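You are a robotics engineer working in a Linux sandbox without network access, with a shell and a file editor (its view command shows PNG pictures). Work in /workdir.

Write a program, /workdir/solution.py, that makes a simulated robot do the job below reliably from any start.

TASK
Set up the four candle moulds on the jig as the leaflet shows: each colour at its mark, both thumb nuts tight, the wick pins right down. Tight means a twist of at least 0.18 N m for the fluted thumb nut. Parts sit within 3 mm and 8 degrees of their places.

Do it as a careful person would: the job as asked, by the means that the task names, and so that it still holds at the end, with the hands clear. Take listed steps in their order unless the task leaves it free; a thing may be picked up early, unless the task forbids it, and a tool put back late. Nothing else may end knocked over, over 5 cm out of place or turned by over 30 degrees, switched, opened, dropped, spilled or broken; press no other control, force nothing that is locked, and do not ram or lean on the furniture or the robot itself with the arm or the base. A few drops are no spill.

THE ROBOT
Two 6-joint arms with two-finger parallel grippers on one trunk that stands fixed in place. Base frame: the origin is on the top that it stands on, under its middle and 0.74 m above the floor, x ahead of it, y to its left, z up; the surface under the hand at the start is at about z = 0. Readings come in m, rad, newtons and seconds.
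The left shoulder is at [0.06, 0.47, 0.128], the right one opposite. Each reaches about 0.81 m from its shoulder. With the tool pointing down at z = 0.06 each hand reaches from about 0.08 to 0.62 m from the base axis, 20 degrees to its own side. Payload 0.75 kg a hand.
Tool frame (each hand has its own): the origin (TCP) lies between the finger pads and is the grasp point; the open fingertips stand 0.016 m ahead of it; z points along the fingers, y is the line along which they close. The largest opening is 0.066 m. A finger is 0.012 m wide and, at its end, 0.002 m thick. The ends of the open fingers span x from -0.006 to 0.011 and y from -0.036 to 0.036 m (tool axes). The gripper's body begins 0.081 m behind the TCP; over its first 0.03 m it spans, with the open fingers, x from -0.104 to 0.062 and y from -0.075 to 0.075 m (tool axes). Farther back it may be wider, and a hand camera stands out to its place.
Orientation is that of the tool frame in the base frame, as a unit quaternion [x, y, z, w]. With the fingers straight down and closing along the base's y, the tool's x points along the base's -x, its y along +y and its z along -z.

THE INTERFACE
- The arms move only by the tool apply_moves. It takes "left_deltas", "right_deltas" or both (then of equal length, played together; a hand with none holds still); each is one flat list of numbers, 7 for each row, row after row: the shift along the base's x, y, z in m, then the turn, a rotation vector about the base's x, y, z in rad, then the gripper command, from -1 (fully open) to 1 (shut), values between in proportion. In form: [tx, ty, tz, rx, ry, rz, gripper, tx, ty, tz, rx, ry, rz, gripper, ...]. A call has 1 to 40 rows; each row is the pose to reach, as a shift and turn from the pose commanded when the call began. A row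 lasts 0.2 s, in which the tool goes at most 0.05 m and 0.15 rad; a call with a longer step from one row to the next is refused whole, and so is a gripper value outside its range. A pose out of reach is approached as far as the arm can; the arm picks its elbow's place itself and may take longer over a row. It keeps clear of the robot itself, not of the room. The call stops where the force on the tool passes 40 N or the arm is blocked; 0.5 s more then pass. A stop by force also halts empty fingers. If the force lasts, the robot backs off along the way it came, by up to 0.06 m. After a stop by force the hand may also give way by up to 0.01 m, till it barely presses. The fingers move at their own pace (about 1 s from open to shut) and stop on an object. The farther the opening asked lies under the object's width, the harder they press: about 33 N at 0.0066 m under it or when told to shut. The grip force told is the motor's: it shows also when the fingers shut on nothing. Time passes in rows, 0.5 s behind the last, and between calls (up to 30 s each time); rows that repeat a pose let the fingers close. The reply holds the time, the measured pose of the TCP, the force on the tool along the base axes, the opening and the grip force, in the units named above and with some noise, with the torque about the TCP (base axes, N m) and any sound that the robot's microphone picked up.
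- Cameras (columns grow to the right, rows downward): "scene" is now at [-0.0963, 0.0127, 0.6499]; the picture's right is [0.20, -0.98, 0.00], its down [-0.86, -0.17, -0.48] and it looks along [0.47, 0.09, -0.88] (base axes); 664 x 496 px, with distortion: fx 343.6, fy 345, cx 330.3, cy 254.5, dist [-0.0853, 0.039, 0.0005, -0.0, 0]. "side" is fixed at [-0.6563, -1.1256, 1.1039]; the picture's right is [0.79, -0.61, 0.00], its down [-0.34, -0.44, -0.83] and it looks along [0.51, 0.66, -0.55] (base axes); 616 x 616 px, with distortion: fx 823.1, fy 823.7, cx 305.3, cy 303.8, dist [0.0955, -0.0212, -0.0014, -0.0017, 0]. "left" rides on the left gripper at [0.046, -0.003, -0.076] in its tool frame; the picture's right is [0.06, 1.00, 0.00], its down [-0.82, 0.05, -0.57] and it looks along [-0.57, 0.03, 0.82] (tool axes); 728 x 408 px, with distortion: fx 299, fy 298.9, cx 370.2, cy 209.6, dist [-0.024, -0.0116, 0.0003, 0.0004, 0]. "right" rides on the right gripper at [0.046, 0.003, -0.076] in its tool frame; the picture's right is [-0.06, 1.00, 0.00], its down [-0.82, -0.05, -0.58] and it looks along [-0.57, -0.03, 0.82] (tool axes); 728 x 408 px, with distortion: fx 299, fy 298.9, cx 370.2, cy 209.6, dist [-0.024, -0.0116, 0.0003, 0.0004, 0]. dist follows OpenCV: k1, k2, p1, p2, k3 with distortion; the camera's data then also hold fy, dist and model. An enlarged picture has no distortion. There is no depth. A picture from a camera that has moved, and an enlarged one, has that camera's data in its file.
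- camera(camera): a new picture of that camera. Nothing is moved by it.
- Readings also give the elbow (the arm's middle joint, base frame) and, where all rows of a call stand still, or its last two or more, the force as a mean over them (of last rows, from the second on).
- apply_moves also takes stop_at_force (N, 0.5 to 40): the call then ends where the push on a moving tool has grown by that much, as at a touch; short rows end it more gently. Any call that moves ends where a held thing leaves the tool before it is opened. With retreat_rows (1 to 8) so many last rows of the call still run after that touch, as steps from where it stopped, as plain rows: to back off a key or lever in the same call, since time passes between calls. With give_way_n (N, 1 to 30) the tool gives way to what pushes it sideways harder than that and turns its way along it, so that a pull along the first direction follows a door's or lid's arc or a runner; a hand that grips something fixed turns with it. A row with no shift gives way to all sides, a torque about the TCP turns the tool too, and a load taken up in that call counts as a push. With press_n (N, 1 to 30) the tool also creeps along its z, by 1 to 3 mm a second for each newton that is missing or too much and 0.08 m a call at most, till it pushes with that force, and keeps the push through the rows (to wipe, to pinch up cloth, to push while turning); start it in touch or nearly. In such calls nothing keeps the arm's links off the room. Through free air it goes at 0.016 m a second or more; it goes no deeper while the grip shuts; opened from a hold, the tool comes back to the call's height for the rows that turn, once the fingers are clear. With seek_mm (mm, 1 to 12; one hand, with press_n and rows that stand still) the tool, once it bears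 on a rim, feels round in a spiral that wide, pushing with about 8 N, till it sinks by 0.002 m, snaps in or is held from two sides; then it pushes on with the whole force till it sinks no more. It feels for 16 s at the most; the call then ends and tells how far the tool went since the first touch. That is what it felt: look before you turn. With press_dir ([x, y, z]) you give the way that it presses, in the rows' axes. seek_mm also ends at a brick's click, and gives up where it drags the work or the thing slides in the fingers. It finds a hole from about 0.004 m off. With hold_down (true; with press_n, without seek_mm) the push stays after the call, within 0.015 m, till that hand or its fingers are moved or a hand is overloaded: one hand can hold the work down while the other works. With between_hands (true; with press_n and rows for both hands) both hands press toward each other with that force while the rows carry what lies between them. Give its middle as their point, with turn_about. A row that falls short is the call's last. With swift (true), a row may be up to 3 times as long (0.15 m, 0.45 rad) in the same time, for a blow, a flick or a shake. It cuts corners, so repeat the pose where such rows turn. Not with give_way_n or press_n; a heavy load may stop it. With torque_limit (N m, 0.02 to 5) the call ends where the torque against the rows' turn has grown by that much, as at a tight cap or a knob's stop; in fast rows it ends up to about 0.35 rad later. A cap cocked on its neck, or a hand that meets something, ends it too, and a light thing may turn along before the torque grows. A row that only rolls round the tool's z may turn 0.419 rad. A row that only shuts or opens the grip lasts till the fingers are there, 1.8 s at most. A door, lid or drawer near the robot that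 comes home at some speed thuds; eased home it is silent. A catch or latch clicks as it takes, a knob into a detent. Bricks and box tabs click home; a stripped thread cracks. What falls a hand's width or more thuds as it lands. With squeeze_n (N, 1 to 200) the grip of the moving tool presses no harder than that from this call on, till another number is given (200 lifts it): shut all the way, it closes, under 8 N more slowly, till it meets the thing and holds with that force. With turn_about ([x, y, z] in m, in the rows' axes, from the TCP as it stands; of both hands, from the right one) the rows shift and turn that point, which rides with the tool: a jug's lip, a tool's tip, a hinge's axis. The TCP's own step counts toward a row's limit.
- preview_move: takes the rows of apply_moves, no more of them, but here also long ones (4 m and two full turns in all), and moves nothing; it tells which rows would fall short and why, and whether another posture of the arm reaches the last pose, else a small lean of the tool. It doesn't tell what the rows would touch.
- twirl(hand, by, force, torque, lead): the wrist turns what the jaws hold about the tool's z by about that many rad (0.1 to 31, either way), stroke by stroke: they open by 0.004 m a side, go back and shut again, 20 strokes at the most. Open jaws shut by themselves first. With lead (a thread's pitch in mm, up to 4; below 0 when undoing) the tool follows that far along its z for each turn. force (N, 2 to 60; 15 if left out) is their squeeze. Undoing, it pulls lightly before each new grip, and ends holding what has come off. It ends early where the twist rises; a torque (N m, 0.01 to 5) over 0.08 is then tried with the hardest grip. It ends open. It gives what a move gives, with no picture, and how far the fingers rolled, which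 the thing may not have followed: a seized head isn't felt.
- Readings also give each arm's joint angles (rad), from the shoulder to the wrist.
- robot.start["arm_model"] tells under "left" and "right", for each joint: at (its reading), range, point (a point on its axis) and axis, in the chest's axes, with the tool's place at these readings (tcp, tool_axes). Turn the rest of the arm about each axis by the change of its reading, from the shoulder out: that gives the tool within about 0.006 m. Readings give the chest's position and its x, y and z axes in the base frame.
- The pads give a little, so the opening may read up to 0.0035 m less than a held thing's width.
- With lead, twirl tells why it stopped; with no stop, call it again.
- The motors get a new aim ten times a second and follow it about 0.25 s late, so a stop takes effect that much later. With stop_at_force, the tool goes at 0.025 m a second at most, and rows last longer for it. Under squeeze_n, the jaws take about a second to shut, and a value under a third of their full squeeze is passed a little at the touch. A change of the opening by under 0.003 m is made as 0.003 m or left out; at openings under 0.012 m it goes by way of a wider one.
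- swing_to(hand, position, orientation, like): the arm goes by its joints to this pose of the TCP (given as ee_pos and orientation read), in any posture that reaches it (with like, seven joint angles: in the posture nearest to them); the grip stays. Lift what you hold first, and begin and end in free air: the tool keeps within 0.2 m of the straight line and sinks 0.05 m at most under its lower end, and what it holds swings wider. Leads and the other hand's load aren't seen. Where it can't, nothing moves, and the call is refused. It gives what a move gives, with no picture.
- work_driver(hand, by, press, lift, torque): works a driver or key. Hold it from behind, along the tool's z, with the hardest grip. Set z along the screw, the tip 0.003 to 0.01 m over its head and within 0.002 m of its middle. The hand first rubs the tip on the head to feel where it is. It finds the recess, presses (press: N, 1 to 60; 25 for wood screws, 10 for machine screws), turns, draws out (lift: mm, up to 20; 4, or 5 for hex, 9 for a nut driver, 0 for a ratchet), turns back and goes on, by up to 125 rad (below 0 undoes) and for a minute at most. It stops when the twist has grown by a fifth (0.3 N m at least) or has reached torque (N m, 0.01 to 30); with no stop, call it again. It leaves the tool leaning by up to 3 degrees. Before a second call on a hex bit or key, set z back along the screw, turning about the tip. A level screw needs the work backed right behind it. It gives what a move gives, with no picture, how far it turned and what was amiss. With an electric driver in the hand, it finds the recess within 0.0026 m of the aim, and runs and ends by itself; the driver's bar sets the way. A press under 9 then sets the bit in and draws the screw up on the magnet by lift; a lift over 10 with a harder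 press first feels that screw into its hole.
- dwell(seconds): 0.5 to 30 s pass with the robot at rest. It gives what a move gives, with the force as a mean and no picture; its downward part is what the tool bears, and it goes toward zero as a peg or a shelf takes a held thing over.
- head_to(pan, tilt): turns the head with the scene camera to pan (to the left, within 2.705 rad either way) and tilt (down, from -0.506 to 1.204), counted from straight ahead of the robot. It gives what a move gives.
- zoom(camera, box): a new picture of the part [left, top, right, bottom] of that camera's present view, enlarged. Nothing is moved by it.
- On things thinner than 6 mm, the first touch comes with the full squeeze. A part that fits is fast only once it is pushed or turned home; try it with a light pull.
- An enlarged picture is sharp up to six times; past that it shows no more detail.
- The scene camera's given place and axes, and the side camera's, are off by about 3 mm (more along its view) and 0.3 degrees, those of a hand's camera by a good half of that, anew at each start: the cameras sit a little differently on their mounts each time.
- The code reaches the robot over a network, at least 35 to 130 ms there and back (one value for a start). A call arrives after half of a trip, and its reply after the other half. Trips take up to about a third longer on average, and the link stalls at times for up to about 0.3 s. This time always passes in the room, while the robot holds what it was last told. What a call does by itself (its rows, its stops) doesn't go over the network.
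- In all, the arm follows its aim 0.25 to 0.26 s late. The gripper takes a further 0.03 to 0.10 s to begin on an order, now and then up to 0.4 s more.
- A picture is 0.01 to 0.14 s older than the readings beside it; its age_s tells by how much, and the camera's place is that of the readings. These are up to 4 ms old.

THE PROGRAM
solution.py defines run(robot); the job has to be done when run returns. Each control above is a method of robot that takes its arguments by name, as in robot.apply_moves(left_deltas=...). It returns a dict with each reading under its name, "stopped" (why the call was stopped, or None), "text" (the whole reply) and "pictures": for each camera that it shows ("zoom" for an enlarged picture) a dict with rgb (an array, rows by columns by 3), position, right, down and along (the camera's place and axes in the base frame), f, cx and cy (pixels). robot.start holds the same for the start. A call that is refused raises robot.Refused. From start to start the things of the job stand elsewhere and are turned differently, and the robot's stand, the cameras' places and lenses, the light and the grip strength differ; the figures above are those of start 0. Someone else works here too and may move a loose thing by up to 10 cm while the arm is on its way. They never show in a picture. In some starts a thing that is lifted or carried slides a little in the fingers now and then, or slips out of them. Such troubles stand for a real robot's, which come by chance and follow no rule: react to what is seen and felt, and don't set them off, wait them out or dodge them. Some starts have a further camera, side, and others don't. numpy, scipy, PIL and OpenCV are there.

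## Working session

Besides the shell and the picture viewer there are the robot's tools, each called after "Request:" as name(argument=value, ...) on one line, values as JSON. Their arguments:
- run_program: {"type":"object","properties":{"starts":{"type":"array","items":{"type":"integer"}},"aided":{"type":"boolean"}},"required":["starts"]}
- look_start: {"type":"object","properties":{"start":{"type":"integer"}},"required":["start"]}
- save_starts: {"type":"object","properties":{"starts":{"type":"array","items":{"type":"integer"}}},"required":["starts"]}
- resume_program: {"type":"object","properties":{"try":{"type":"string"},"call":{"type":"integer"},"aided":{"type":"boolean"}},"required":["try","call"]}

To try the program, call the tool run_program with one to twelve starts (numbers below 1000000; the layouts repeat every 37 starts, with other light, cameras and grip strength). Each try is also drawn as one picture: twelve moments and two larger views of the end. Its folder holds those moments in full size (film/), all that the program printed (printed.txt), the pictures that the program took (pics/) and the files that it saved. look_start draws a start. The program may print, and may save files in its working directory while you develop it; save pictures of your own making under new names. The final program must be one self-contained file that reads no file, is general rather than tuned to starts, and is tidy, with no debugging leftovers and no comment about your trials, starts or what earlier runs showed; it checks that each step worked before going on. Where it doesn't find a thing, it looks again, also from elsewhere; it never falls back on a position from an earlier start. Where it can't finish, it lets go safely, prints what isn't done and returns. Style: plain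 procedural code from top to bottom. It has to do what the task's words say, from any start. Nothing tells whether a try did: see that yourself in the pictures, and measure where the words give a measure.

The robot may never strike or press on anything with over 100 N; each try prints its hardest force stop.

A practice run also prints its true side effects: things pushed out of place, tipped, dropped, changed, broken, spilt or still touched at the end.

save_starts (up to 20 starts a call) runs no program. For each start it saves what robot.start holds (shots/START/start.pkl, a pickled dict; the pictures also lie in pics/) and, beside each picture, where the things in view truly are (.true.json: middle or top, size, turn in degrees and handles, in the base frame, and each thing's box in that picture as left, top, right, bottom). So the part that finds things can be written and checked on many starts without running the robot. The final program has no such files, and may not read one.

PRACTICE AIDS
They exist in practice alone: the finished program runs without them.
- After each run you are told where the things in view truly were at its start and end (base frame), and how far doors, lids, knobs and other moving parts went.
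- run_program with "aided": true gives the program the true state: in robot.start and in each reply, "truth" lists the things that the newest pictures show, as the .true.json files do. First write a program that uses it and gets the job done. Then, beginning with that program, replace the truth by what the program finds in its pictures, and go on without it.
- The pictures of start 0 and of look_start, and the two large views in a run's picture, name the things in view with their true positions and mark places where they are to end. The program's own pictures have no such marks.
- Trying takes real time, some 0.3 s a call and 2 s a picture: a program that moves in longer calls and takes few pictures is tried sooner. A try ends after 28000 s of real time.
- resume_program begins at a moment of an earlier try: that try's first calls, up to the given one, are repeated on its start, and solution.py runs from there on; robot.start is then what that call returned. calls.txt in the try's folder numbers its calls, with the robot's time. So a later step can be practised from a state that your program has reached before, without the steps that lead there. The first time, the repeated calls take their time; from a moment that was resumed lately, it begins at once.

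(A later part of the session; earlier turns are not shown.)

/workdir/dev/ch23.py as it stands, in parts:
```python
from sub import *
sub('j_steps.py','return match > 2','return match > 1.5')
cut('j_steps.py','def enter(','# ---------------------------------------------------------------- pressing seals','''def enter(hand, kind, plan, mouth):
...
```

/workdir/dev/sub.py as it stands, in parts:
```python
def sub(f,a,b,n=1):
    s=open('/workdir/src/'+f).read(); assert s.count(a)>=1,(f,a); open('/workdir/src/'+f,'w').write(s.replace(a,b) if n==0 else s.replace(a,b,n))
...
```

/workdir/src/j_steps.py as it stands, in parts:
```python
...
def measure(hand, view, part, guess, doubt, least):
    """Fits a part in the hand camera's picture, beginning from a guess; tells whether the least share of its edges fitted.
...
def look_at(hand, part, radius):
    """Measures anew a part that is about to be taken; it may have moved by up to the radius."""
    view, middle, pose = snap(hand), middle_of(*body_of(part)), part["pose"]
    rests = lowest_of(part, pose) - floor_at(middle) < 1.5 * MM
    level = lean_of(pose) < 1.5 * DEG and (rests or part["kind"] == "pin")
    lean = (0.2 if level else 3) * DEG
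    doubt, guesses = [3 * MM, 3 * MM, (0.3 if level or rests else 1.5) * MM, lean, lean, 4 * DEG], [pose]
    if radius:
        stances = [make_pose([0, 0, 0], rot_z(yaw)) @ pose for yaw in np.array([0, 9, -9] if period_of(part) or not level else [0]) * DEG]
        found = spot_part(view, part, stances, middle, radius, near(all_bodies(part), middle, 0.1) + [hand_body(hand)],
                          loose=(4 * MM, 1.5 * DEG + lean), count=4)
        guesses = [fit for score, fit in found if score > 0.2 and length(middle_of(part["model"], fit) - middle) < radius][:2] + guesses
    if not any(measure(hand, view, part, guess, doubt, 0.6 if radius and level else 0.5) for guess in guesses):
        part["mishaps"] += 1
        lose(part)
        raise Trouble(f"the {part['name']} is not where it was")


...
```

```bash
cd /workdir; ls runs | grep ^020; cd dev; python3 - <<'E'
from sub import sub
sub('j_steps.py','''    if not any(measure(hand, view, part, guess, doubt, 0.6 if radius and level else 0.5) for guess in guesses):''','''    least = 0.45 if part["kind"] == "nut" else 0.6 if radius and level else 0.5
    if not any(measure(hand, view, part, guess, doubt, least) for guess in guesses):''')
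E
cat sub.py; grep -n "least = 0.45" ../src/j_steps.py; python3 build.py all rec.py dbg.py; python3 -m py_compile ../solution.py; wc -l ../solution.py; rm -rf /tmp/src_021; cp -r ../src /tmp/src_021
```

```text
020_start0
020_start1
020_start10
020_start12
020_start13
020_start15
020_start17
020_start18
020_start19
020_start3
020_start6
020_start9
def sub(f,a,b,n=1):
    s=open('/workdir/src/'+f).read(); assert s.count(a)>=1,(f,a); open('/workdir/src/'+f,'w').write(s.replace(a,b) if n==0 else s.replace(a,b,n))
def cut(f,start,end,new):
    s=open('/workdir/src/'+f).read(); i=s.index(start); j=s.index(end,i+1) if end else len(s); open('/workdir/src/'+f,'w').write(s[:i]+new+s[j:])
64:    least = 0.45 if part["kind"] == "nut" else 0.6 if radius and level else 0.5
2498 ../solution.py
```

Request:
run_program(starts=[0,1,13,15,2,4,5,7,8,11,14,16])

```text
start 0: the program ran to its end; ended at 1388 s after 1001 calls; force stops 0; side effects: none; picture: runs/021_start0/film.png
truly, at the start (base frame, m): round mould seal middle [0.285, -0.281, 0.004], turned 40.0 degrees; round mould tube middle [0.304, 0.281, 0.035], turned -120.0 degrees; round centring cap middle [0.062, 0.192, 0.012], turned 61.0 degrees; wick pin middle [0.376, -0.201, 0.058], turned -90.0 degrees; square mould seal middle [0.468, -0.245, 0.004], turned -125.0 degrees; square mould tube middle [0.388, 0.373, 0.035], turned -93.0 degrees; square centring cap middle [0.149, -0.009, 0.012], turned -102.0 degrees; wick pin middle [0.376, -0.241, 0.058], turned -90.0 degrees; hexagonal mould seal middle [0.477, 0.457, 0.004], turned -72.0 degrees; hexagonal mould tube middle [0.117, 0.323, 0.035], turned -162.0 degrees; hexagonal centring cap middle [0.15, -0.26, 0.012], turned 178.0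 degrees; wick pin middle [0.376, -0.281, 0.058], turned -90.0 degrees; octagonal mould seal middle [0.234, 0.487, 0.004], turned 46.0 degrees; octagonal mould tube middle [0.131, 0.086, 0.035], turned 87.0 degrees; octagonal centring cap middle [0.473, -0.366, 0.012], turned -22.0 degrees; wick pin middle [0.376, -0.321, 0.058], turned -90.0 degrees
truly, at the end (base frame, m): round mould seal middle [0.241, 0.178, 0.02], turned 82.0 degrees; round mould tube middle [0.24, 0.177, 0.059], turned -134.0 degrees; round centring cap middle [0.241, 0.177, 0.1], turned 91.0 degrees; wick pin middle [0.241, 0.177, 0.076], turned -60.0 degrees; square mould seal middle [0.24, 0.088, 0.02], turned -90.0 degrees; square mould tube middle [0.24, 0.088, 0.059], turned 180.0 degrees; square centring cap middle [0.24, 0.087, 0.099], turned 0.0 degrees; wick pin middle [0.24, -0.077, 0.076], turned -30.0 degrees; hexagonal mould seal middle [0.24, 0.012, 0.02], turned -150.0 degrees; hexagonal mould tube middle [0.24, 0.012, 0.059], turned -30.0 degrees; hexagonal centring cap middle [0.24, 0.013, 0.099], turned 150.0 degrees; wick pin middle [0.241, 0.013, 0.076], turned -45.0 degrees; octagonal mould seal middle [0.24, -0.078, 0.02], turned -135.0 degrees; octagonal mould tube middle [0.24, -0.078, 0.059], turned 90.0 degrees; octagonal centring cap middle [0.24, -0.077, 0.099], turned 44.0 degrees; wick pin middle [0.241, 0.088, 0.076], turned -30.0 degrees
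1001 All four moulds are set up.
t 1386

start 1: the program ran to its end; ended at 1336 s after 1051 calls; force stops 0; side effects: none; picture: runs/021_start1/film.png
truly, at the start (base frame, m): round mould seal middle [0.517, -0.282, 0.004], turned -128.0 degrees; round mould tube middle [0.389, 0.366, 0.035], turned -16.0 degrees; round centring cap middle [0.498, -0.017, 0.012], turned -85.0 degrees; wick pin middle [0.426, -0.251, 0.058], turned -90.0 degrees; square mould seal middle [0.395, -0.494, 0.004], turned -173.0 degrees; square mould tube middle [0.123, 0.147, 0.035], turned -132.0 degrees; square centring cap middle [0.514, 0.26, 0.012], turned -93.0 degrees; wick pin middle [0.426, -0.291, 0.058], turned -90.0 degrees; hexagonal mould seal middle [0.41, 0.461, 0.004], turned 109.0 degrees; hexagonal mould tube middle [0.118, -0.043, 0.035], turned 11.0 degrees; hexagonal centring cap middle [0.196, -0.21, 0.012], turned -100.0 degrees; wick pin middle [0.426, -0.331, 0.058], turned -90.0 degrees; octagonal mould seal middle [0.427, 0.278, 0.004], turned 119.0 degrees; octagonal mould tube middle [0.409, 0.141, 0.035], turned -54.0 degrees; octagonal centring cap middle [0.493, -0.126, 0.012], turned -4.0 degrees; wick pin middle [0.426, -0.371, 0.058], turned -90.0 degrees
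truly, at the end (base frame, m): round mould seal middle [0.291, 0.128, 0.02], turned -84.0 degrees; round mould tube middle [0.29, 0.127, 0.059], turned -76.0 degrees; round centring cap middle [0.29, 0.127, 0.099], turned -39.0 degrees; wick pin middle [0.291, -0.038, 0.076], turned 135.0 degrees; square mould seal middle [0.29, 0.038, 0.02], turned -90.0 degrees; square mould tube middle [0.29, 0.038, 0.059], turned 180.0 degrees; square centring cap middle [0.291, 0.037, 0.099], turned 180.0 degrees; wick pin middle [0.29, -0.128, 0.076], turned -1.0 degrees; hexagonal mould seal middle [0.289, -0.038, 0.02], turned 29.0 degrees; hexagonal mould tube middle [0.29, -0.038, 0.059], turned -31.0 degrees; hexagonal centring cap middle [0.29, -0.038, 0.099], turned -91.0 degrees; wick pin middle [0.291, 0.038, 0.076], turned -30.0 degrees; octagonal mould seal middle [0.29, -0.128, 0.02], turned 45.0 degrees; octagonal mould tube middle [0.29, -0.128, 0.059], turned -90.0 degrees; octagonal centring cap middle [0.29, -0.129, 0.1], turned 0.0 degrees; wick pin middle [0.29, 0.128, 0.076], turned 152.0 degrees
411 Trouble: the purple cap is not where it was.
999 Trouble: the pin is not where it was.
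1051 All four moulds are set up.
t 1335

start 13: the program ran to its end; ended at 1328 s after 1063 calls; force stops 0; side effects: none; picture: runs/021_start13/film.png
truly, at the start (base frame, m): round mould seal middle [0.307, -0.25, 0.004], turned 156.0 degrees; round mould tube middle [0.16, 0.171, 0.035], turned -151.0 degrees; round centring cap middle [0.429, 0.525, 0.012], turned 105.0 degrees; wick pin middle [0.376, -0.101, 0.058], turned -90.0 degrees; square mould seal middle [0.019, 0.105, 0.004], turned -167.0 degrees; square mould tube middle [0.174, 0.335, 0.019], turned -55.0 degrees; square centring cap middle [0.349, 0.501, 0.012], turned -151.0 degrees; wick pin middle [0.376, -0.141, 0.058], turned -90.0 degrees; hexagonal mould seal middle [0.238, 0.406, 0.004], turned 19.0 degrees; hexagonal mould tube middle [0.129, 0.292, 0.035], turned 108.0 degrees; hexagonal centring cap middle [0.139, -0.213, 0.012], turned -91.0 degrees; wick pin middle [0.376, -0.181, 0.058], turned -90.0 degrees; octagonal mould seal middle [0.44, 0.297, 0.004], turned 60.0 degrees; octagonal mould tube middle [0.35, 0.428, 0.035], turned 10.0 degrees; octagonal centring cap middle [0.247, -0.132, 0.012], turned 120.0 degrees; wick pin middle [0.376, -0.221, 0.058], turned -90.0 degrees
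truly, at the end (base frame, m): round mould seal middle [0.241, 0.278, 0.02], turned -128.0 degrees; round mould tube middle [0.24, 0.277, 0.059], turned -135.0 degrees; round centring cap middle [0.241, 0.277, 0.1], turned 60.0 degrees; wick pin middle [0.241, 0.278, 0.076], turned -57.0 degrees; square mould seal middle [0.24, 0.188, 0.02], turned 90.0 degrees; square mould tube middle [0.24, 0.188, 0.059], turned 0.0 degrees; square centring cap middle [0.24, 0.188, 0.099], turned 90.0 degrees; wick pin middle [0.24, 0.023, 0.076], turned -46.0 degrees; hexagonal mould seal middle [0.24, 0.112, 0.02], turned 90.0 degrees; hexagonal mould tube middle [0.24, 0.112, 0.059], turned 150.0 degrees; hexagonal centring cap middle [0.24, 0.111, 0.1], turned 150.0 degrees; wick pin middle [0.24, 0.112, 0.076], turned -144.0 degrees; octagonal mould seal middle [0.24, 0.022, 0.02], turned -135.0 degrees; octagonal mould tube middle [0.24, 0.022, 0.059], turned -90.0 degrees; octagonal centring cap middle [0.24, 0.022, 0.099], turned 135.0 degrees; wick pin middle [0.241, 0.188, 0.076], turned -44.0 degrees
349 Trouble: the teal cap is not where it was.
1063 All four moulds are set up.
t 1327

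start 15: the program ran to its end; ended at 1474 s after 1132 calls; force stops 0; side effects: none; picture: runs/021_start15/film.png
truly, at the start (base frame, m): round mould seal middle [0.543, -0.327, 0.004], turned -102.0 degrees; round mould tube middle [0.518, 0.0, 0.035], turned -53.0 degrees; round centring cap middle [0.166, 0.361, 0.012], turned -27.0 degrees; wick pin middle [0.426, -0.251, 0.058], turned -90.0 degrees; square mould seal middle [0.353, -0.435, 0.004], turned -155.0 degrees; square mould tube middle [0.393, 0.11, 0.035], turned 64.0 degrees; square centring cap middle [0.179, -0.107, 0.012], turned 87.0 degrees; wick pin middle [0.426, -0.291, 0.058], turned -90.0 degrees; hexagonal mould seal middle [0.502, 0.311, 0.004], turned 153.0 degrees; hexagonal mould tube middle [0.493, 0.133, 0.035], turned 144.0 degrees; hexagonal centring cap middle [0.189, -0.304, 0.012], turned 88.0 degrees; wick pin middle [0.426, -0.331, 0.058], turned -90.0 degrees; octagonal mould seal middle [0.411, 0.464, 0.004], turned 120.0 degrees; octagonal mould tube middle [0.444, 0.229, 0.035], turned -109.0 degrees; octagonal centring cap middle [0.612, -0.252, 0.012], turned -89.0 degrees; wick pin middle [0.426, -0.371, 0.058], turned -90.0 degrees
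truly, at the end (base frame, m): round mould seal middle [0.29, 0.128, 0.02], turned 80.0 degrees; round mould tube middle [0.291, 0.128, 0.059], turned -68.0 degrees; round centring cap middle [0.291, 0.127, 0.1], turned -40.0 degrees; wick pin middle [0.29, -0.038, 0.076], turned -61.0 degrees; square mould seal middle [0.289, 0.037, 0.02], turned -90.0 degrees; square mould tube middle [0.29, 0.038, 0.059], turned 0.0 degrees; square centring cap middle [0.29, 0.038, 0.099], turned 90.0 degrees; wick pin middle [0.29, -0.127, 0.076], turned -29.0 degrees; hexagonal mould seal middle [0.29, -0.038, 0.02], turned 90.0 degrees; hexagonal mould tube middle [0.29, -0.038, 0.059], turned 150.0 degrees; hexagonal centring cap middle [0.291, -0.038, 0.1], turned 90.0 degrees; wick pin middle [0.29, 0.039, 0.076], turned -29.0 degrees; octagonal mould seal middle [0.29, -0.128, 0.02], turned 45.0 degrees; octagonal mould tube middle [0.29, -0.128, 0.059], turned 45.0 degrees; octagonal centring cap middle [0.291, -0.128, 0.099], turned -44.0 degrees; wick pin middle [0.291, 0.128, 0.076], turned 156.0 degrees
313 Trouble: the right arm was stopped: stopped in row 5 (right hand): the held thing left the tool; the commanded
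314 Trouble: the purple tube has slipped out of the fingers.
1132 All four moulds are set up.
t 1473

start 2: the program ran to its end; ended at 1322 s after 1044 calls; force stops 0; side effects: none; picture: runs/021_start2/film.png
truly, at the start (base frame, m): round mould seal middle [0.361, -0.532, 0.004], turned -24.0 degrees; round mould tube middle [0.609, 0.191, 0.035], turned -161.0 degrees; round centring cap middle [0.407, 0.041, 0.012], turned -162.0 degrees; wick pin middle [0.426, -0.351, 0.058], turned -90.0 degrees; square mould seal middle [0.028, -0.26, 0.004], turned -39.0 degrees; square mould tube middle [0.453, 0.335, 0.035], turned -19.0 degrees; square centring cap middle [0.172, 0.065, 0.012], turned -135.0 degrees; wick pin middle [0.426, -0.391, 0.058], turned -90.0 degrees; hexagonal mould seal middle [0.309, 0.171, 0.004], turned 32.0 degrees; hexagonal mould tube middle [0.492, 0.173, 0.035], turned -125.0 degrees; hexagonal centring cap middle [0.133, -0.177, 0.012], turned 40.0 degrees; wick pin middle [0.426, -0.431, 0.058], turned -90.0 degrees; octagonal mould seal middle [0.135, -0.07, 0.004], turned -79.0 degrees; octagonal mould tube middle [0.406, 0.15, 0.035], turned -75.0 degrees; octagonal centring cap middle [0.521, -0.304, 0.012], turned -8.0 degrees; wick pin middle [0.426, -0.471, 0.058], turned -90.0 degrees
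truly, at the end (base frame, m): round mould seal middle [0.29, 0.028, 0.02], turned -56.0 degrees; round mould tube middle [0.29, 0.027, 0.059], turned 169.0 degrees; round centring cap middle [0.29, 0.027, 0.1], turned -175.0 degrees; wick pin middle [0.426, -0.351, 0.058], turned -90.0 degrees; square mould seal middle [0.29, -0.062, 0.02], turned -90.0 degrees; square mould tube middle [0.29, -0.062, 0.059], turned -90.0 degrees; square centring cap middle [0.291, -0.062, 0.099], turned -90.0 degrees; wick pin middle [0.426, -0.391, 0.058], turned -90.0 degrees; hexagonal mould seal middle [0.29, -0.138, 0.02], turned 30.0 degrees; hexagonal mould tube middle [0.29, -0.138, 0.059], turned 150.0 degrees; hexagonal centring cap middle [0.29, -0.138, 0.1], turned 30.0 degrees; wick pin middle [0.426, -0.431, 0.058], turned -90.0 degrees; octagonal mould seal middle [0.29, -0.228, 0.02], turned -90.0 degrees; octagonal mould tube middle [0.29, -0.228, 0.059], turned -135.0 degrees; octagonal centring cap middle [0.29, -0.228, 0.099], turned -136.0 degrees; wick pin middle [0.426, -0.471, 0.058], turned -90.0 degrees
810 Trouble: the right nut does not sit in its place.
840 Trouble: the right arm was stopped: stopped in row 2 (right hand): the held thing left the tool; the commanded
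841 Trouble: the nut has slipped out of the fingers.
876 Trouble: the right arm was stopped: stopped in row 2 (right hand): the held thing left the tool; the commanded
877 Trouble: the nut has slipped out of the fingers.
912 Trouble: the right arm was stopped: stopped in row 2 (right hand): the held thing left the tool; the commanded
913 Trouble: the nut has slipped out of the fingers.
946 Trouble: the right arm was stopped: stopped in row 2 (right hand): the held thing left the tool; the commanded
947 Trouble: the nut has slipped out of the fingers.
982 Trouble: the right arm was stopped: stopped in row 2 (right hand): the held thing left the tool; the commanded
983 Trouble: the nut has slipped out of the fingers.
1016 Trouble: the right arm was stopped: stopped in row 2 (right hand): the held thing left the tool; the commanded
1017 Trouble: the nut has slipped out of the fingers.
1044 Not done: right nut, pink pin, teal pin, yellow pin, purple pin.
t 1322

start 4: the program ran to its end; ended at 1368 s after 1024 calls; force stops 0; side effects: none; picture: runs/021_start4/film.png
truly, at the start (base frame, m): round mould seal middle [0.512, -0.299, 0.004], turned -147.0 degrees; round mould tube middle [0.27, 0.37, 0.035], turned -81.0 degrees; round centring cap middle [0.163, 0.172, 0.012], turned 67.0 degrees; wick pin middle [0.426, -0.151, 0.058], turned -90.0 degrees; square mould seal middle [0.06, -0.133, 0.004], turned 104.0 degrees; square mould tube middle [0.351, 0.495, 0.035], turned 148.0 degrees; square centring cap middle [0.361, 0.591, 0.012], turned 120.0 degrees; wick pin middle [0.426, -0.191, 0.058], turned -90.0 degrees; hexagonal mould seal middle [0.468, 0.223, 0.004], turned -111.0 degrees; hexagonal mould tube middle [0.145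, 0.075, 0.035], turned 131.0 degrees; hexagonal centring cap middle [0.131, -0.076, 0.012], turned -178.0 degrees; wick pin middle [0.426, -0.231, 0.058], turned -90.0 degrees; octagonal mould seal middle [0.495, 0.502, 0.004], turned 146.0 degrees; octagonal mould tube middle [0.376, 0.41, 0.035], turned 98.0 degrees; octagonal centring cap middle [0.226, -0.288, 0.012], turned -34.0 degrees; wick pin middle [0.426, -0.271, 0.058], turned -90.0 degrees
truly, at the end (base frame, m): round mould seal middle [0.29, 0.228, 0.02], turned 40.0 degrees; round mould tube middle [0.291, 0.228, 0.059], turned -125.0 degrees; round centring cap middle [0.291, 0.227, 0.1], turned 96.0 degrees; wick pin middle [0.29, 0.227, 0.076], turned 107.0 degrees; square mould seal middle [0.29, 0.137, 0.02], turned -90.0 degrees; square mould tube middle [0.29, 0.138, 0.059], turned 90.0 degrees; square centring cap middle [0.29, 0.138, 0.099], turned 0.0 degrees; wick pin middle [0.29, -0.027, 0.076], turned -45.0 degrees; hexagonal mould seal middle [0.29, 0.062, 0.02], turned -89.0 degrees; hexagonal mould tube middle [0.29, 0.062, 0.059], turned 151.0 degrees; hexagonal centring cap middle [0.29, 0.062, 0.1], turned -149.0 degrees; wick pin middle [0.291, 0.062, 0.076], turned -46.0 degrees; octagonal mould seal middle [0.29, -0.028, 0.02], turned 180.0 degrees; octagonal mould tube middle [0.29, -0.028, 0.059], turned 0.0 degrees; octagonal centring cap middle [0.29, -0.027, 0.099], turned -45.0 degrees; wick pin middle [0.291, 0.138, 0.076], turned -180.0 degrees
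847 Trouble: the pin is not where it was.
1024 All four moulds are set up.
t 1367

start 5: the program ran to its end; ended at 1221 s after 965 calls; force stops 0; side effects: none; picture: runs/021_start5/film.png
truly, at the start (base frame, m): round mould seal middle [0.107, -0.272, 0.004], turned -61.0 degrees; round mould tube middle [0.129, 0.117, 0.035], turned -169.0 degrees; round centring cap middle [0.368, 0.105, 0.012], turned 128.0 degrees; wick pin middle [0.426, -0.251, 0.058], turned -90.0 degrees; square mould seal middle [0.222, -0.299, 0.004], turned -43.0 degrees; square mould tube middle [0.47, 0.223, 0.035], turned 163.0 degrees; square centring cap middle [0.368, 0.187, 0.012], turned 140.0 degrees; wick pin middle [0.426, -0.291, 0.058], turned -90.0 degrees; hexagonal mould seal middle [0.167, 0.236, 0.004], turned -152.0 degrees; hexagonal mould tube middle [0.455, 0.142, 0.035], turned -47.0 degrees; hexagonal centring cap middle [0.547, -0.437, 0.012], turned 13.0 degrees; wick pin middle [0.426, -0.331, 0.058], turned -90.0 degrees; octagonal mould seal middle [0.153, -0.005, 0.004], turned -172.0 degrees; octagonal mould tube middle [0.498, 0.392, 0.035], turned 72.0 degrees; octagonal centring cap middle [0.495, -0.245, 0.012], turned -155.0 degrees; wick pin middle [0.426, -0.371, 0.058], turned -90.0 degrees
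truly, at the end (base frame, m): round mould seal middle [0.29, 0.127, 0.02], turned -90.0 degrees; round mould tube middle [0.29, 0.127, 0.059], turned -169.0 degrees; round centring cap middle [0.29, 0.128, 0.1], turned 53.0 degrees; wick pin middle [0.291, -0.038, 0.076], turned 135.0 degrees; square mould seal middle [0.29, 0.038, 0.02], turned 90.0 degrees; square mould tube middle [0.291, 0.038, 0.059], turned 180.0 degrees; square centring cap middle [0.29, 0.039, 0.099], turned 0.0 degrees; wick pin middle [0.29, -0.127, 0.076], turned -29.0 degrees; hexagonal mould seal middle [0.29, -0.038, 0.02], turned -150.0 degrees; hexagonal mould tube middle [0.29, -0.038, 0.059], turned -30.0 degrees; hexagonal centring cap middle [0.29, -0.038, 0.1], turned 90.0 degrees; wick pin middle [0.29, 0.039, 0.076], turned -30.0 degrees; octagonal mould seal middle [0.29, -0.128, 0.02], turned -180.0 degrees; octagonal mould tube middle [0.29, -0.128, 0.059], turned 0.0 degrees; octagonal centring cap middle [0.291, -0.128, 0.099], turned -90.0 degrees; wick pin middle [0.291, 0.128, 0.076], turned -29.0 degrees
965 All four moulds are set up.
t 1219

start 7: the program ran to its end; ended at 1369 s after 1027 calls; force stops 0; side effects: none; picture: runs/021_start7/film.png
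truly, at the start (base frame, m): round mould seal middle [0.383, -0.443, 0.004], turned -10.0 degrees; round mould tube middle [0.55, 0.285, 0.035], turned 62.0 degrees; round centring cap middle [0.467, 0.059, 0.012], turned -176.0 degrees; wick pin middle [0.426, -0.251, 0.058], turned -90.0 degrees; square mould seal middle [0.248, -0.385, 0.004], turned 140.0 degrees; square mould tube middle [0.385, 0.353, 0.035], turned -36.0 degrees; square centring cap middle [0.507, 0.367, 0.012], turned -161.0 degrees; wick pin middle [0.426, -0.291, 0.058], turned -90.0 degrees; hexagonal mould seal middle [0.256, 0.412, 0.004], turned 51.0 degrees; hexagonal mould tube middle [0.398, 0.143, 0.035], turned 36.0 degrees; hexagonal centring cap middle [0.202, 0.018, 0.012], turned 42.0 degrees; wick pin middle [0.426, -0.331, 0.058], turned -90.0 degrees; octagonal mould seal middle [0.255, 0.243, 0.004], turned -7.0 degrees; octagonal mould tube middle [0.505, 0.189, 0.035], turned -143.0 degrees; octagonal centring cap middle [0.502, -0.218, 0.012], turned -97.0 degrees; wick pin middle [0.426, -0.371, 0.058], turned -90.0 degrees
truly, at the end (base frame, m): round mould seal middle [0.291, 0.128, 0.02], turned 67.0 degrees; round mould tube middle [0.291, 0.128, 0.059], turned 5.0 degrees; round centring cap middle [0.291, 0.128, 0.099], turned -177.0 degrees; wick pin middle [0.29, -0.038, 0.076], turned 135.0 degrees; square mould seal middle [0.29, 0.038, 0.02], turned 90.0 degrees; square mould tube middle [0.29, 0.038, 0.059], turned -90.0 degrees; square centring cap middle [0.29, 0.038, 0.099], turned 90.0 degrees; wick pin middle [0.289, -0.128, 0.076], turned -29.0 degrees; hexagonal mould seal middle [0.29, -0.038, 0.02], turned 151.0 degrees; hexagonal mould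 tube middle [0.29, -0.038, 0.059], turned 31.0 degrees; hexagonal centring cap middle [0.29, -0.038, 0.1], turned 91.0 degrees; wick pin middle [0.291, 0.039, 0.076], turned -44.0 degrees; octagonal mould seal middle [0.29, -0.128, 0.02], turned -45.0 degrees; octagonal mould tube middle [0.29, -0.128, 0.059], turned -45.0 degrees; octagonal centring cap middle [0.29, -0.128, 0.099], turned 134.0 degrees; wick pin middle [0.29, 0.128, 0.076], turned 133.0 degrees
1027 All four moulds are set up.
t 1367

start 8: the program ran to its end; ended at 1321 s after 1033 calls; force stops 0; side effects: none; picture: runs/021_start8/film.png
truly, at the start (base frame, m): round mould seal middle [0.477, -0.463, 0.004], turned -60.0 degrees; round mould tube middle [0.464, -0.011, 0.035], turned 61.0 degrees; round centring cap middle [0.31, 0.47, 0.012], turned -45.0 degrees; wick pin middle [0.376, -0.301, 0.058], turned -90.0 degrees; square mould seal middle [0.466, -0.313, 0.004], turned 148.0 degrees; square mould tube middle [0.283, 0.279, 0.035], turned -28.0 degrees; square centring cap middle [0.411, 0.088, 0.012], turned -29.0 degrees; wick pin middle [0.376, -0.341, 0.058], turned -90.0 degrees; hexagonal mould seal middle [0.217, 0.375, 0.004], turned -170.0 degrees; hexagonal mould tube middle [0.413, 0.255, 0.035], turned -39.0 degrees; hexagonal centring cap middle [0.048, -0.272, 0.012], turned 177.0 degrees; wick pin middle [0.376, -0.381, 0.058], turned -90.0 degrees; octagonal mould seal middle [0.189, 0.15, 0.004], turned 124.0 degrees; octagonal mould tube middle [0.457, 0.166, 0.035], turned 171.0 degrees; octagonal centring cap middle [0.112, -0.062, 0.012], turned -130.0 degrees; wick pin middle [0.376, -0.421, 0.058], turned -90.0 degrees
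truly, at the end (base frame, m): round mould seal middle [0.24, 0.078, 0.02], turned -104.0 degrees; round mould tube middle [0.241, 0.078, 0.059], turned 91.0 degrees; round centring cap middle [0.241, 0.078, 0.1], turned -120.0 degrees; wick pin middle [0.24, -0.178, 0.076], turned -31.0 degrees; square mould seal middle [0.24, -0.013, 0.02], turned -90.0 degrees; square mould tube middle [0.24, -0.012, 0.059], turned -90.0 degrees; square centring cap middle [0.241, -0.012, 0.099], turned -90.0 degrees; wick pin middle [0.241, -0.087, 0.076], turned -59.0 degrees; hexagonal mould seal middle [0.239, -0.089, 0.02], turned 30.0 degrees; hexagonal mould tube middle [0.24, -0.089, 0.059], turned -90.0 degrees; hexagonal centring cap middle [0.241, -0.088, 0.099], turned 150.0 degrees; wick pin middle [0.241, -0.012, 0.076], turned -46.0 degrees; octagonal mould seal middle [0.24, -0.178, 0.02], turned -180.0 degrees; octagonal mould tube middle [0.24, -0.178, 0.059], turned 45.0 degrees; octagonal centring cap middle [0.24, -0.177, 0.1], turned -180.0 degrees; wick pin middle [0.241, 0.078, 0.076], turned -30.0 degrees
479 Trouble: the right arm was stopped: stopped in row 1 (right hand): the held thing left the tool; the commanded
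480 Trouble: the bar has slipped out of the fingers.
481 Trouble: the right arm was stopped: stopped in row 1 (right hand): the held thing left the tool; the commanded
721 Trouble: the right arm was stopped: stopped in row 1 (right hand): the held thing left the tool; the commanded
722 Trouble: the nut has slipped out of the fingers.
1033 All four moulds are set up.
t 1320

start 11: the program ran to its end; ended at 1299 s after 986 calls; force stops 0; side effects: none; picture: runs/021_start11/film.png
truly, at the start (base frame, m): round mould seal middle [0.179, -0.228, 0.004], turned 154.0 degrees; round mould tube middle [0.139, 0.089, 0.035], turned -85.0 degrees; round centring cap middle [0.256, 0.358, 0.012], turned -93.0 degrees; wick pin middle [0.426, -0.201, 0.058], turned -90.0 degrees; square mould seal middle [0.535, -0.408, 0.004], turned -146.0 degrees; square mould tube middle [0.122, 0.285, 0.035], turned 96.0 degrees; square centring cap middle [0.454, 0.313, 0.012], turned -103.0 degrees; wick pin middle [0.426, -0.241, 0.058], turned -90.0 degrees; hexagonal mould seal middle [0.445, 0.43, 0.004], turned -84.0 degrees; hexagonal mould tube middle [0.511, 0.162, 0.035], turned -17.0 degrees; hexagonal centring cap middle [0.564, -0.204, 0.012], turned 115.0 degrees; wick pin middle [0.426, -0.281, 0.058], turned -90.0 degrees; octagonal mould seal middle [0.396, 0.24, 0.004], turned 8.0 degrees; octagonal mould tube middle [0.301, 0.285, 0.035], turned -100.0 degrees; octagonal centring cap middle [0.162, -0.047, 0.012], turned -5.0 degrees; wick pin middle [0.426, -0.321, 0.058], turned -90.0 degrees
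truly, at the end (base frame, m): round mould seal middle [0.291, 0.178, 0.02], turned 166.0 degrees; round mould tube middle [0.29, 0.178, 0.059], turned -87.0 degrees; round centring cap middle [0.29, 0.178, 0.099], turned -125.0 degrees; wick pin middle [0.291, 0.178, 0.076], turned -60.0 degrees; square mould seal middle [0.29, 0.088, 0.02], turned -90.0 degrees; square mould tube middle [0.29, 0.088, 0.059], turned 90.0 degrees; square centring cap middle [0.29, 0.088, 0.1], turned 180.0 degrees; wick pin middle [0.289, -0.077, 0.076], turned -30.0 degrees; hexagonal mould seal middle [0.29, 0.012, 0.02], turned -150.0 degrees; hexagonal mould tube middle [0.29, 0.012, 0.059], turned -150.0 degrees; hexagonal centring cap middle [0.29, 0.013, 0.099], turned 150.0 degrees; wick pin middle [0.29, 0.013, 0.076], turned -45.0 degrees; octagonal mould seal middle [0.291, -0.078, 0.02], turned -45.0 degrees; octagonal mould tube middle [0.29, -0.078, 0.059], turned -135.0 degrees; octagonal centring cap middle [0.29, -0.078, 0.1], turned -45.0 degrees; wick pin middle [0.291, 0.088, 0.076], turned -32.0 degrees
161 Trouble: the pink seal is not where it was.
986 All four moulds are set up.
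t 1298

start 14: the program ran to its end; ended at 1503 s after 1206 calls; force stops 0; side effects: none; picture: runs/021_start14/film.png
truly, at the start (base frame, m): round mould seal middle [0.136, -0.248, 0.004], turned -160.0 degrees; round mould tube middle [0.325, 0.225, 0.035], turned -141.0 degrees; round centring cap middle [0.497, 0.042, 0.012], turned 162.0 degrees; wick pin middle [0.426, -0.251, 0.058], turned -90.0 degrees; square mould seal middle [0.324, -0.372, 0.004], turned 91.0 degrees; square mould tube middle [0.394, 0.314, 0.035], turned -18.0 degrees; square centring cap middle [0.321, 0.482, 0.012], turned -47.0 degrees; wick pin middle [0.426, -0.291, 0.058], turned -90.0 degrees; hexagonal mould seal middle [0.155, 0.19, 0.004], turned 71.0 degrees; hexagonal mould tube middle [0.615, 0.312, 0.035], turned -150.0 degrees; hexagonal centring cap middle [0.483, -0.44, 0.012], turned 50.0 degrees; wick pin middle [0.426, -0.331, 0.058], turned -90.0 degrees; octagonal mould seal middle [0.237, 0.367, 0.004], turned -87.0 degrees; octagonal mould tube middle [0.14, 0.077, 0.035], turned 129.0 degrees; octagonal centring cap middle [0.113, -0.05, 0.012], turned 170.0 degrees; wick pin middle [0.426, -0.371, 0.058], turned -90.0 degrees
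truly, at the end (base frame, m): round mould seal middle [0.29, 0.127, 0.02], turned -29.0 degrees; round mould tube middle [0.29, 0.128, 0.059], turned -171.0 degrees; round centring cap middle [0.291, 0.127, 0.1], turned 145.0 degrees; wick pin middle [0.29, -0.037, 0.076], turned -61.0 degrees; square mould seal middle [0.29, 0.039, 0.02], turned 180.0 degrees; square mould tube middle [0.29, 0.038, 0.059], turned -90.0 degrees; square centring cap middle [0.291, 0.038, 0.099], turned -180.0 degrees; wick pin middle [0.291, -0.127, 0.076], turned -31.0 degrees; hexagonal mould seal middle [0.29, -0.037, 0.02], turned 90.0 degrees; hexagonal mould tube middle [0.29, -0.038, 0.059], turned 150.0 degrees; hexagonal centring cap middle [0.29, -0.038, 0.1], turned 150.0 degrees; wick pin middle [0.291, 0.039, 0.076], turned -30.0 degrees; octagonal mould seal middle [0.29, -0.128, 0.02], turned 90.0 degrees; octagonal mould tube middle [0.29, -0.128, 0.059], turned 90.0 degrees; octagonal centring cap middle [0.29, -0.128, 0.099], turned 135.0 degrees; wick pin middle [0.291, 0.127, 0.076], turned -30.0 degrees
110 Trouble: the left arm was stopped: stopped in row 16 (left hand): the held thing left the tool; the commanded 
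111 Trouble: the purple seal has slipped out of the fingers.
336 Trouble: the yellow tube is not where it was.
584 Trouble: the right arm was stopped: stopped in row 1 (right hand): the held thing left the tool; the commanded
585 Trouble: the bar has slipped out of the fingers.
891 Trouble: the left arm was stopped: stopped in row 1 (left hand): the held thing left the tool; the commanded p
1206 All four moulds are set up.
t 1502

start 16: the program ran to its end; ended at 1256 s after 928 calls; force stops 0; side effects: none; picture: runs/021_start16/film.png
truly, at the start (base frame, m): round mould seal middle [0.163, -0.362, 0.004], turned -62.0 degrees; round mould tube middle [0.099, 0.209, 0.035], turned -78.0 degrees; round centring cap middle [0.413, 0.456, 0.012], turned 161.0 degrees; wick pin middle [0.376, -0.201, 0.058], turned -90.0 degrees; square mould seal middle [0.431, -0.311, 0.004], turned 163.0 degrees; square mould tube middle [0.375, 0.559, 0.035], turned 45.0 degrees; square centring cap middle [0.177, 0.382, 0.012], turned -36.0 degrees; wick pin middle [0.376, -0.241, 0.058], turned -90.0 degrees; hexagonal mould seal middle [0.272, 0.383, 0.004], turned 170.0 degrees; hexagonal mould tube middle [0.133, -0.002, 0.035], turned -61.0 degrees; hexagonal centring cap middle [0.241, -0.225, 0.012], turned -75.0 degrees; wick pin middle [0.376, -0.281, 0.058], turned -90.0 degrees; octagonal mould seal middle [0.399, 0.305, 0.004], turned 41.0 degrees; octagonal mould tube middle [0.324, 0.484, 0.035], turned -90.0 degrees; octagonal centring cap middle [0.138, -0.081, 0.012], turned -173.0 degrees; wick pin middle [0.376, -0.321, 0.058], turned -90.0 degrees
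truly, at the end (base frame, m): round mould seal middle [0.24, 0.178, 0.02], turned -79.0 degrees; round mould tube middle [0.24, 0.178, 0.059], turned -64.0 degrees; round centring cap middle [0.241, 0.178, 0.099], turned 100.0 degrees; wick pin middle [0.241, 0.177, 0.076], turned -59.0 degrees; square mould seal middle [0.24, 0.088, 0.02], turned 90.0 degrees; square mould tube middle [0.24, 0.088, 0.059], turned -90.0 degrees; square centring cap middle [0.241, 0.088, 0.099], turned -90.0 degrees; wick pin middle [0.24, -0.078, 0.076], turned -30.0 degrees; hexagonal mould seal middle [0.24, 0.011, 0.02], turned 150.0 degrees; hexagonal mould tube middle [0.24, 0.012, 0.059], turned -30.0 degrees; hexagonal centring cap middle [0.24, 0.012, 0.1], turned -90.0 degrees; wick pin middle [0.24, 0.012, 0.076], turned -46.0 degrees; octagonal mould seal middle [0.24, -0.078, 0.02], turned 134.0 degrees; octagonal mould tube middle [0.24, -0.078, 0.059], turned 179.0 degrees; octagonal centring cap middle [0.24, -0.079, 0.099], turned 179.0 degrees; wick pin middle [0.241, 0.089, 0.076], turned -29.0 degrees
928 All four moulds are set up.
t 1254
```

```bash
cd /workdir/dev; cat lg.sh; bash lg.sh 021_start2 690 845 230
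```

```text
#!/bin/bash
# lg.sh run from to [width]
grep -v -e relax -e ' travel ' -e PRINT /workdir/runs/$1/out.txt | sed 's/  */ /g; s/ left / L /; s/ right / R /; s/\[ /[/g; s/take_bearings/bear/; s/check_held/held/; s/set_fingers/fing/' | awk -v a=$2 -v b=$3 '$1>=a && $1<=b' | sed -E 's/(-?[0-9]+\.[0-9])[0-9]/\1/g2' | cut -c1-${4:-150}
691 863 fing R 0.00 w 28.4 N 25.8 moved [-0.3 0.0 -0.5 -0.0 0.1 0. ]
693 864 held R 0.78/1 change [0.2 -0.1 -0.0 0.2 -0.8 0.1] foot [1.1 -0.1 17.8] axis [0.8 0.2 -57.2]
695 870 held R 0.89/1 change [-0.0 -0.1 0.0 0.0 -0.2 0.1] foot [1.1 -0.2 17.9] axis [1.1 0.2 -57.2]
695 870 bear R 0.81 [-0.6 -0.3 -1.8 0.0 -0.1 0.0]
695 870 look_ahead R nut held off [-0.43 -0.4 52.1 0.4 -0.1 -0.0]
696 872 bring_over 0.10 tool [291.4 -180.8 128.8] tilt -0.8 head 90.3 q [0.9 0.0 1.6 -0.0 1.4 -0.5]
697 872 held R 0.90/1 change [0.0 0.0 -0.0 0.0 0.1 -0.0] foot [1.2 -0.2 17.8] axis [0.9 0.2 -57.2]
697 872 bear R 0.78 [0.1 -0.0 0.0 -0. -0.0 0.0]
697 872 look_ahead R nut held off [-0.76 -0.7 36.3 -0.2 0.0 -0.0]
698 873 glide R moved [0.48 0.9 -8.4] off [-0.2 0.2 -0.1 -0.2 0.1 -0.0] F [0.4, 1.4, 4.3] w 28.4
699 873 held R 0.88/1 change [-0.0 -0.0 -0.0 0.2 -0.1 -0.0] foot [1.1 -0.2 17.8] axis [1.1 0.4 -57.2]
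699 873 bear R 0.82 [-0.1 -0.0 -0.1 -0.0 0.0 0.0]
699 873 look_ahead R nut held off [-0.4 0.21 27.7 -0.0 -0.1 0.0]
700 874 glide R moved [0.04 -0.6 -5.0] off [-0.3 -0.4 0.1 0.0 -0.1 -0.0] F [0.3, 2.2, 3.7] w 28.4
701 876 glide R moved [0.17 0.3 -10.4] off [-0.2 -0.0 0.2 0.0 -0.0 -0.0] F [-0.1, 0.7, 4.4] w 28.4
702 876 held R 0.90/1 change [0.2 0.0 -0.2 -0.1 0.7 -0.1] foot [1.4 -0.1 17.5] axis [0.4 0.2 -57.3 ]
702 876 bear R 0.80 [0.1 -0.1 -0.1 -0. 0.0 0.0]
702 876 look_ahead R nut held off [-0.09 -0.4 12.4 -0.7 0.1 0.1]
702 876 enter True
703 877 glide R moved [-0.63 -0.1 -5.5 ] off [-0.6 -0.4 2.2 0.2 -0.0 0.1] F [2.7, 6.5, 10.3] w 28.4
704 877 held R 0.93/1 change [0.0 0.0 -0.0 -0.0 -0.5 -0.0] foot [1.5 -0.1 17.5] axis [0.9 0.2 -57.2]
704 877 bear R 0.78 [0.1 0.0 0.1 0.0 0.0 -0.0]
704 877 look_ahead R nut held off [-0.59 -0.2 7.0 0.8 0.0 0.1]
704 877 push_home True
706 880 fing R 41.40 w 41.4 N 0.0 moved [-0.3 -0.3 0.4 0.0 0.1 0.0]
709 886 bear R 0.78 [-0.1 -0.4 0.6 -0.0 0.0 0.0]
709 886 find_nut 0.80/4 [0.0 -0.4 9.1] yaw -0.3 lean 0.2
710 888 glide R moved [0.61 0.2 -24.0] off [-0.0 0.1 0.6 0.0 0.1 0.0] F [0.8, 2.4, 4.7] w 41.4
712 890 fing R 0.00 w 28.6 N 15.2 moved [0.6 -0.1 -0.1 0.1 0.0 -0.1]
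715 896 spin_nut False 0.40 R q5 2.7 lag 1.7 twist 0.0 F [0.8, 0.0, 3.1] w 28.6 N 15.9 moved [0.0 0.5 -2.7]
717 898 fing R 41.00 w 40.5 N 0.1 moved [-0.5 0.5 0.0 0.2 0.2 -0.4]
720 902 bear R 0.75 [0.1 0.0 -0.2 0.0 0.0 0.0]
720 902 find_nut 0.79/4 [0.1 -0.3 7.5] yaw -12.2 lean 0.2
721 903 glide R moved [0.56 -0.9 0.2] off [0.5 -0.1 -0.4 0.2 -0.1 0.2 ] F [-5.2, -8.1, -3.7] w 40.5
723 906 fing R 0.00 w 28.6 N 15.3 moved [0.7 -0.3 -0.2 0. -0.1 -0.0]
726 912 spin_nut False 0.40 R q5 2.7 lag 1.7 twist 0.0 F [-3.6, -3.3, -0.1] w 28.6 N 15.4 moved [-0.3 0.7 -3.4]
728 914 fing R 41.00 w 40.5 N 0.0 moved [-0.5 0.3 -0.0 0.0 0.1 0.1]
731 918 bear R 0.73 [-0.1 0.1 -0. -0.0 0.0 -0.1]
731 918 find_nut 0.83/4 [0.2 -0.3 6.4] yaw -11.9 lean 0.2
732 919 glide R moved [-0.04 -1.3 1.6] off [0.2 -0.4 -1.1 0.0 -0.0 0.0] F [-1.5, -2.5, -4.2] w 40.5
734 921 fing R 0.00 w 28.6 N 15.5 moved [0.1 -0.3 0.3 0.0 0.1 0.0]
737 927 spin_nut False 0.40 R q5 2.7 lag 1.4 twist 0.0 F [-0.8, -0.3, 3.5] w 28.6 N 15.3 moved [-0.1 0.3 -1.4]
739 929 fing R 41.00 w 40.5 N 0.0 moved [-0.2 0.0 -0.1 0.0 0.1 0.1]
742 933 bear R 0.73 [-0.0 0.0 -0.0 0. -0.0 0.0]
742 933 find_nut 0.79/4 [0.1 -0.4 5.5] yaw -13.1 lean 0.4
743 934 glide R moved [-0.97 0.0 1.7 ] off [-0.5 -0.7 0.1 0.0 0.1 0.0] F [-4.8, -8.5, -3.2] w 40.5
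745 936 fing R 0.00 w 28.6 N 15.2 moved [0.8 -0.0 -0.2 0.0 -0.1 0.0]
748 942 spin_nut False 0.40 R q5 2.7 lag 1.9 twist -0.0 F [-2.8, -1.9, 2.0] w 28.6 N 15.4 moved [0.5 0.7 -2.3]
750 944 fing R 41.00 w 40.5 N 0.1 moved [-0.1 0.1 -0.0 0.1 0.1 -0.2 ]
753 948 bear R 0.75 [-0.0 -0.1 -0.0 0.0 0. 0.0]
753 948 find_nut 0.82/4 [0.1 -0.3 4.5] yaw -13.5 lean 0.3
754 949 glide R moved [-0.66 0.4 1.5 ] off [-0.0 0.2 0.4 0.1 -0.0 0.1] F [-6.5, -9.4, -3.3] w 40.5
756 952 fing R 0.00 w 28.6 N 15.7 moved [0.8 -0.7 0.4 -0.0 -0.0 -0.1 ]
759 958 spin_nut False 0.40 R q5 2.7 lag 1.5 twist -0.0 F [-1.1, -0.5, 1.1] w 28.6 N 15.3 moved [0.2 -0.0 -2.4]
761 960 fing R 41.00 w 40.5 N 0.0 moved [-0.5 0.4 0.0 0.1 0.1 0.0]
764 964 bear R 0.74 [0.0 0.1 0.2 0.0 -0.0 0.0]
764 964 find_nut 0.74/16 [0.0 -0.4 3.0] yaw -11.9 lean 0.2
765 965 glide R moved [-0.97 -0.3 0.3] off [-0.3 -0.2 0.4 -0.0 -0.0 -0.0] F [-5.9, -8.7, -3.8] w 40.5
767 968 fing R 0.00 w 28.6 N 15.0 moved [0.2 -0.4 0.3 -0.1 0.0 -0.1]
770 973 spin_nut False 0.40 R q5 2.7 lag 1.5 twist 0.0 F [1.4, 3.2, 9.4] w 28.6 N 16.0 moved [0.2 -0.1 -0.8 ]
772 974 fing R 41.00 w 40.5 N 0.1 moved [-0.3 0.4 0.0 0.1 0.1 -0.3]
775 978 bear R 0.74 [0.1 -0.0 -0.1 0.0 0.0 -0.0]
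775 978 find_nut 0.81/4 [0.1 -0.3 2.1] yaw -12.6 lean 0.2
776 980 glide R moved [1.23 1.3 -0.0] off [1.0 0.5 0.7 0.0 -0.0 -0.0] F [-6.1, -8.3, -1.5] w 40.5
778 982 fing R 0.00 w 28.6 N 15.3 moved [0.3 -1. -0.0 -0.0 0.1 -0.2]
781 995 spin_nut False 0.13 R q5 2.7 lag 0.8 twist 0.0 F [-2.0, -0.9, 3.6] w 28.6 N 15.8 moved [-0.6 0.0 -2.2]
783 997 fing R 41.00 w 40.5 N 0.0 moved [-0.4 0.5 0.0 0.1 0.1 -0.2]
786 1001 bear R 0.73 [0. -0.0 0.1 0.0 -0.0 0.0]
786 1001 find_nut 0.73/16 [0.1 -0.4 1.1] yaw -12.2 lean 0.2
787 1003 glide R moved [-1.04 -0.9 0.3] off [-0.1 -0.2 0.0 -0.0 -0.0 -0.0] F [-1.6, -3.3, -6.0] w 40.5
789 1005 fing R 0.00 w 28.6 N 15.2 moved [0.3 -0.4 0.2 -0.0 0.0 -0.1]
791 1010 spin_nut True 0.13 R q5 -1.3 lag 0.0 twist -0.0 F [-0.5, -0.7, 0.7] w 28.6 N 15.7 moved [0.4 -1.2 -1.3]
793 1012 fing R 41.00 w 40.5 N 0.0 moved [0.3 0.7 0.8 0.0 0.0 0.1]
794 1013 glide R moved [0.36 2.2 32.6] off [1. 1.4 7.1 1.0 -0.5 0.1] F [0.8, -0.4, -7.5] w 40.5
795 1014 regain_command R True [0.13 0.1 0.4 0.0 -0.0 0.0]
797 1015 bear R 0.78 [-0.1 -0.1 -0. -0.0 -0.0 -0.0]
797 1015 find_nut 0.84/4 [-0.0 -0.3 1.4] yaw 14.0 lean 0.2
798 1018 glide R moved [-1.48 -1.6 -32.1] off [-0.1 -0.2 0.1 0.0 -0.0 0.1] F [1.1, 1.8, 4.7] w 40.5
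800 1019 fing R 0.00 w 28.3 N 25.9 moved [-0.1 -0.8 0.0 -0.1 0.0 0.0]
801 1020 step R q5 -2.39 lag 2.3 twist 0.2 F [-2.0, -2.5, 0.6] w 28.3 N 25.6 
802 1022 step R q5 -2.38 lag 2.3 twist 0.3 F [-2.5, -3.2, 0.4] w 28.3 N 26.2 
803 1023 step R q5 -2.36 lag 1.8 twist 0.2 F [1.0, 0.3, 0.1] w 28.3 N 25.4 
804 1024 step R q5 -2.35 lag 2.4 twist 0.3 F [-1.7, -3.2, 0.4] w 28.3 N 26.6 
805 1025 step R q5 -2.34 lag 2.7 twist 0.3 F [-2.5, -4.4, 0.5] w 28.4 N 26.0 
806 1026 step R q5 -2.33 lag 2.6 twist 0.3 F [-2.2, -3.4, -0.9] w 28.4 N 25.6 
806 1026 tighten_nut 0.31 moved [0.1 -0.7 0.2 -0.1 0.0 -4.1]
808 1028 fing R 41.00 w 41.4 N 0.1 moved [-0.4 -0.4 0.1 -0.0 0.1 -0.0]
809 1030 glide R moved [0.14 1.7 25.2] off [-0.3 0.2 0.8 0.1 0. -0.4] F [-0.6, -0.3, -7.1] w 41.4
810 1030 bear R 0.77 [-0.1 -0.0 -0.1 0.0 -0.1 0.0]
810 1030 measure R nut 0.60/1 arm [0.0 0.0 0.0 -0. 0. -0. ] part [291.5 -182.2 111. ] 0.1 0.0
810 1030 sits False
810 1030 TROUBLE Trouble('the R nut does not sit in its place')
824 1044 survey missing ['nut']
827 1051 bear R 0.81 [-0.1 0.5 -1.0 -0.0 -0.1 -0.0]
827 1051 look_down_on [291.58 -182.2 131. ] ('right', array([223.4, -297.5, 226.8]))
831 1057 bear R 0.76 [0.0 -0.2 0.3 -0.1 0.0 -0.0]
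831 1057 look_down_on [291.58 -182.2 131. ] ('right', array([358.5, -299.1, 230.1]))
832 1057 fit_anyhow nut 0.93 point [291.5 -182.2 131. ] [290.7 -182.7 119.7] lean 0.9 low 111.6
832 1057 examine nut [291.58 -182.2 5. ] [290.7 -182.7 119.7] lean 0.9 low 111.6
832 1057 hunt nut False [290.74 -182.7 119.7] lean 0.9 low 111.6
832 1057 ===== nut -> R nut right 0.67 tilt 0.9 cant 0.0 head 102.7 40.8 at [290.7 -182.6 111.8] to [291.5 -182.2 111. ]
834 1064 measure R nut 0.77/1 arm [0.2 0.2 1.0 -0.0 0.0 0.0] part [291.5 -182.2 111.9] 13.1 1.5
835 1065 glide R moved [-0.47 0.3 -35.7] off [-0.4 -0.1 0.2 0.0 0.2 -0.1] F [1.2, 0.6, 5.1] w 41.0
836 1065 measure R nut 0.81/1 arm [0.0 -0.0 0.2 -0. -0. 0. ] part [291.3 -181.8 111.4] 13.0 1.7
837 1066 glide R moved [0.27 0.8 -20.2] off [-0.0 -0.0 -0.7 0.0 -0.1 0.1] F [0.9, 0.8, 5.7] w 41.0
839 1068 fing R 0.00 w 28.4 N 25.9 moved [-0.1 -0.2 -0.3 -0.0 0.0 0.2]
840 1070 TROUBLE Trouble('the R arm was stopped: stopped in row 2 (right hand): the held thing L the tool; the commanded pose is now the measured one')
841 1070 held raised Trouble('the nut has slipped out of the fingers')
843 1072 fing R 12.00 w 12.0 N 0.0 moved [-0.1 -0.0 0.5 0.0 0.0 -0.1]
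845 1074 regain_command R True [-0.45 -0.1 0.2 -0.0 0.1 0.0]
```

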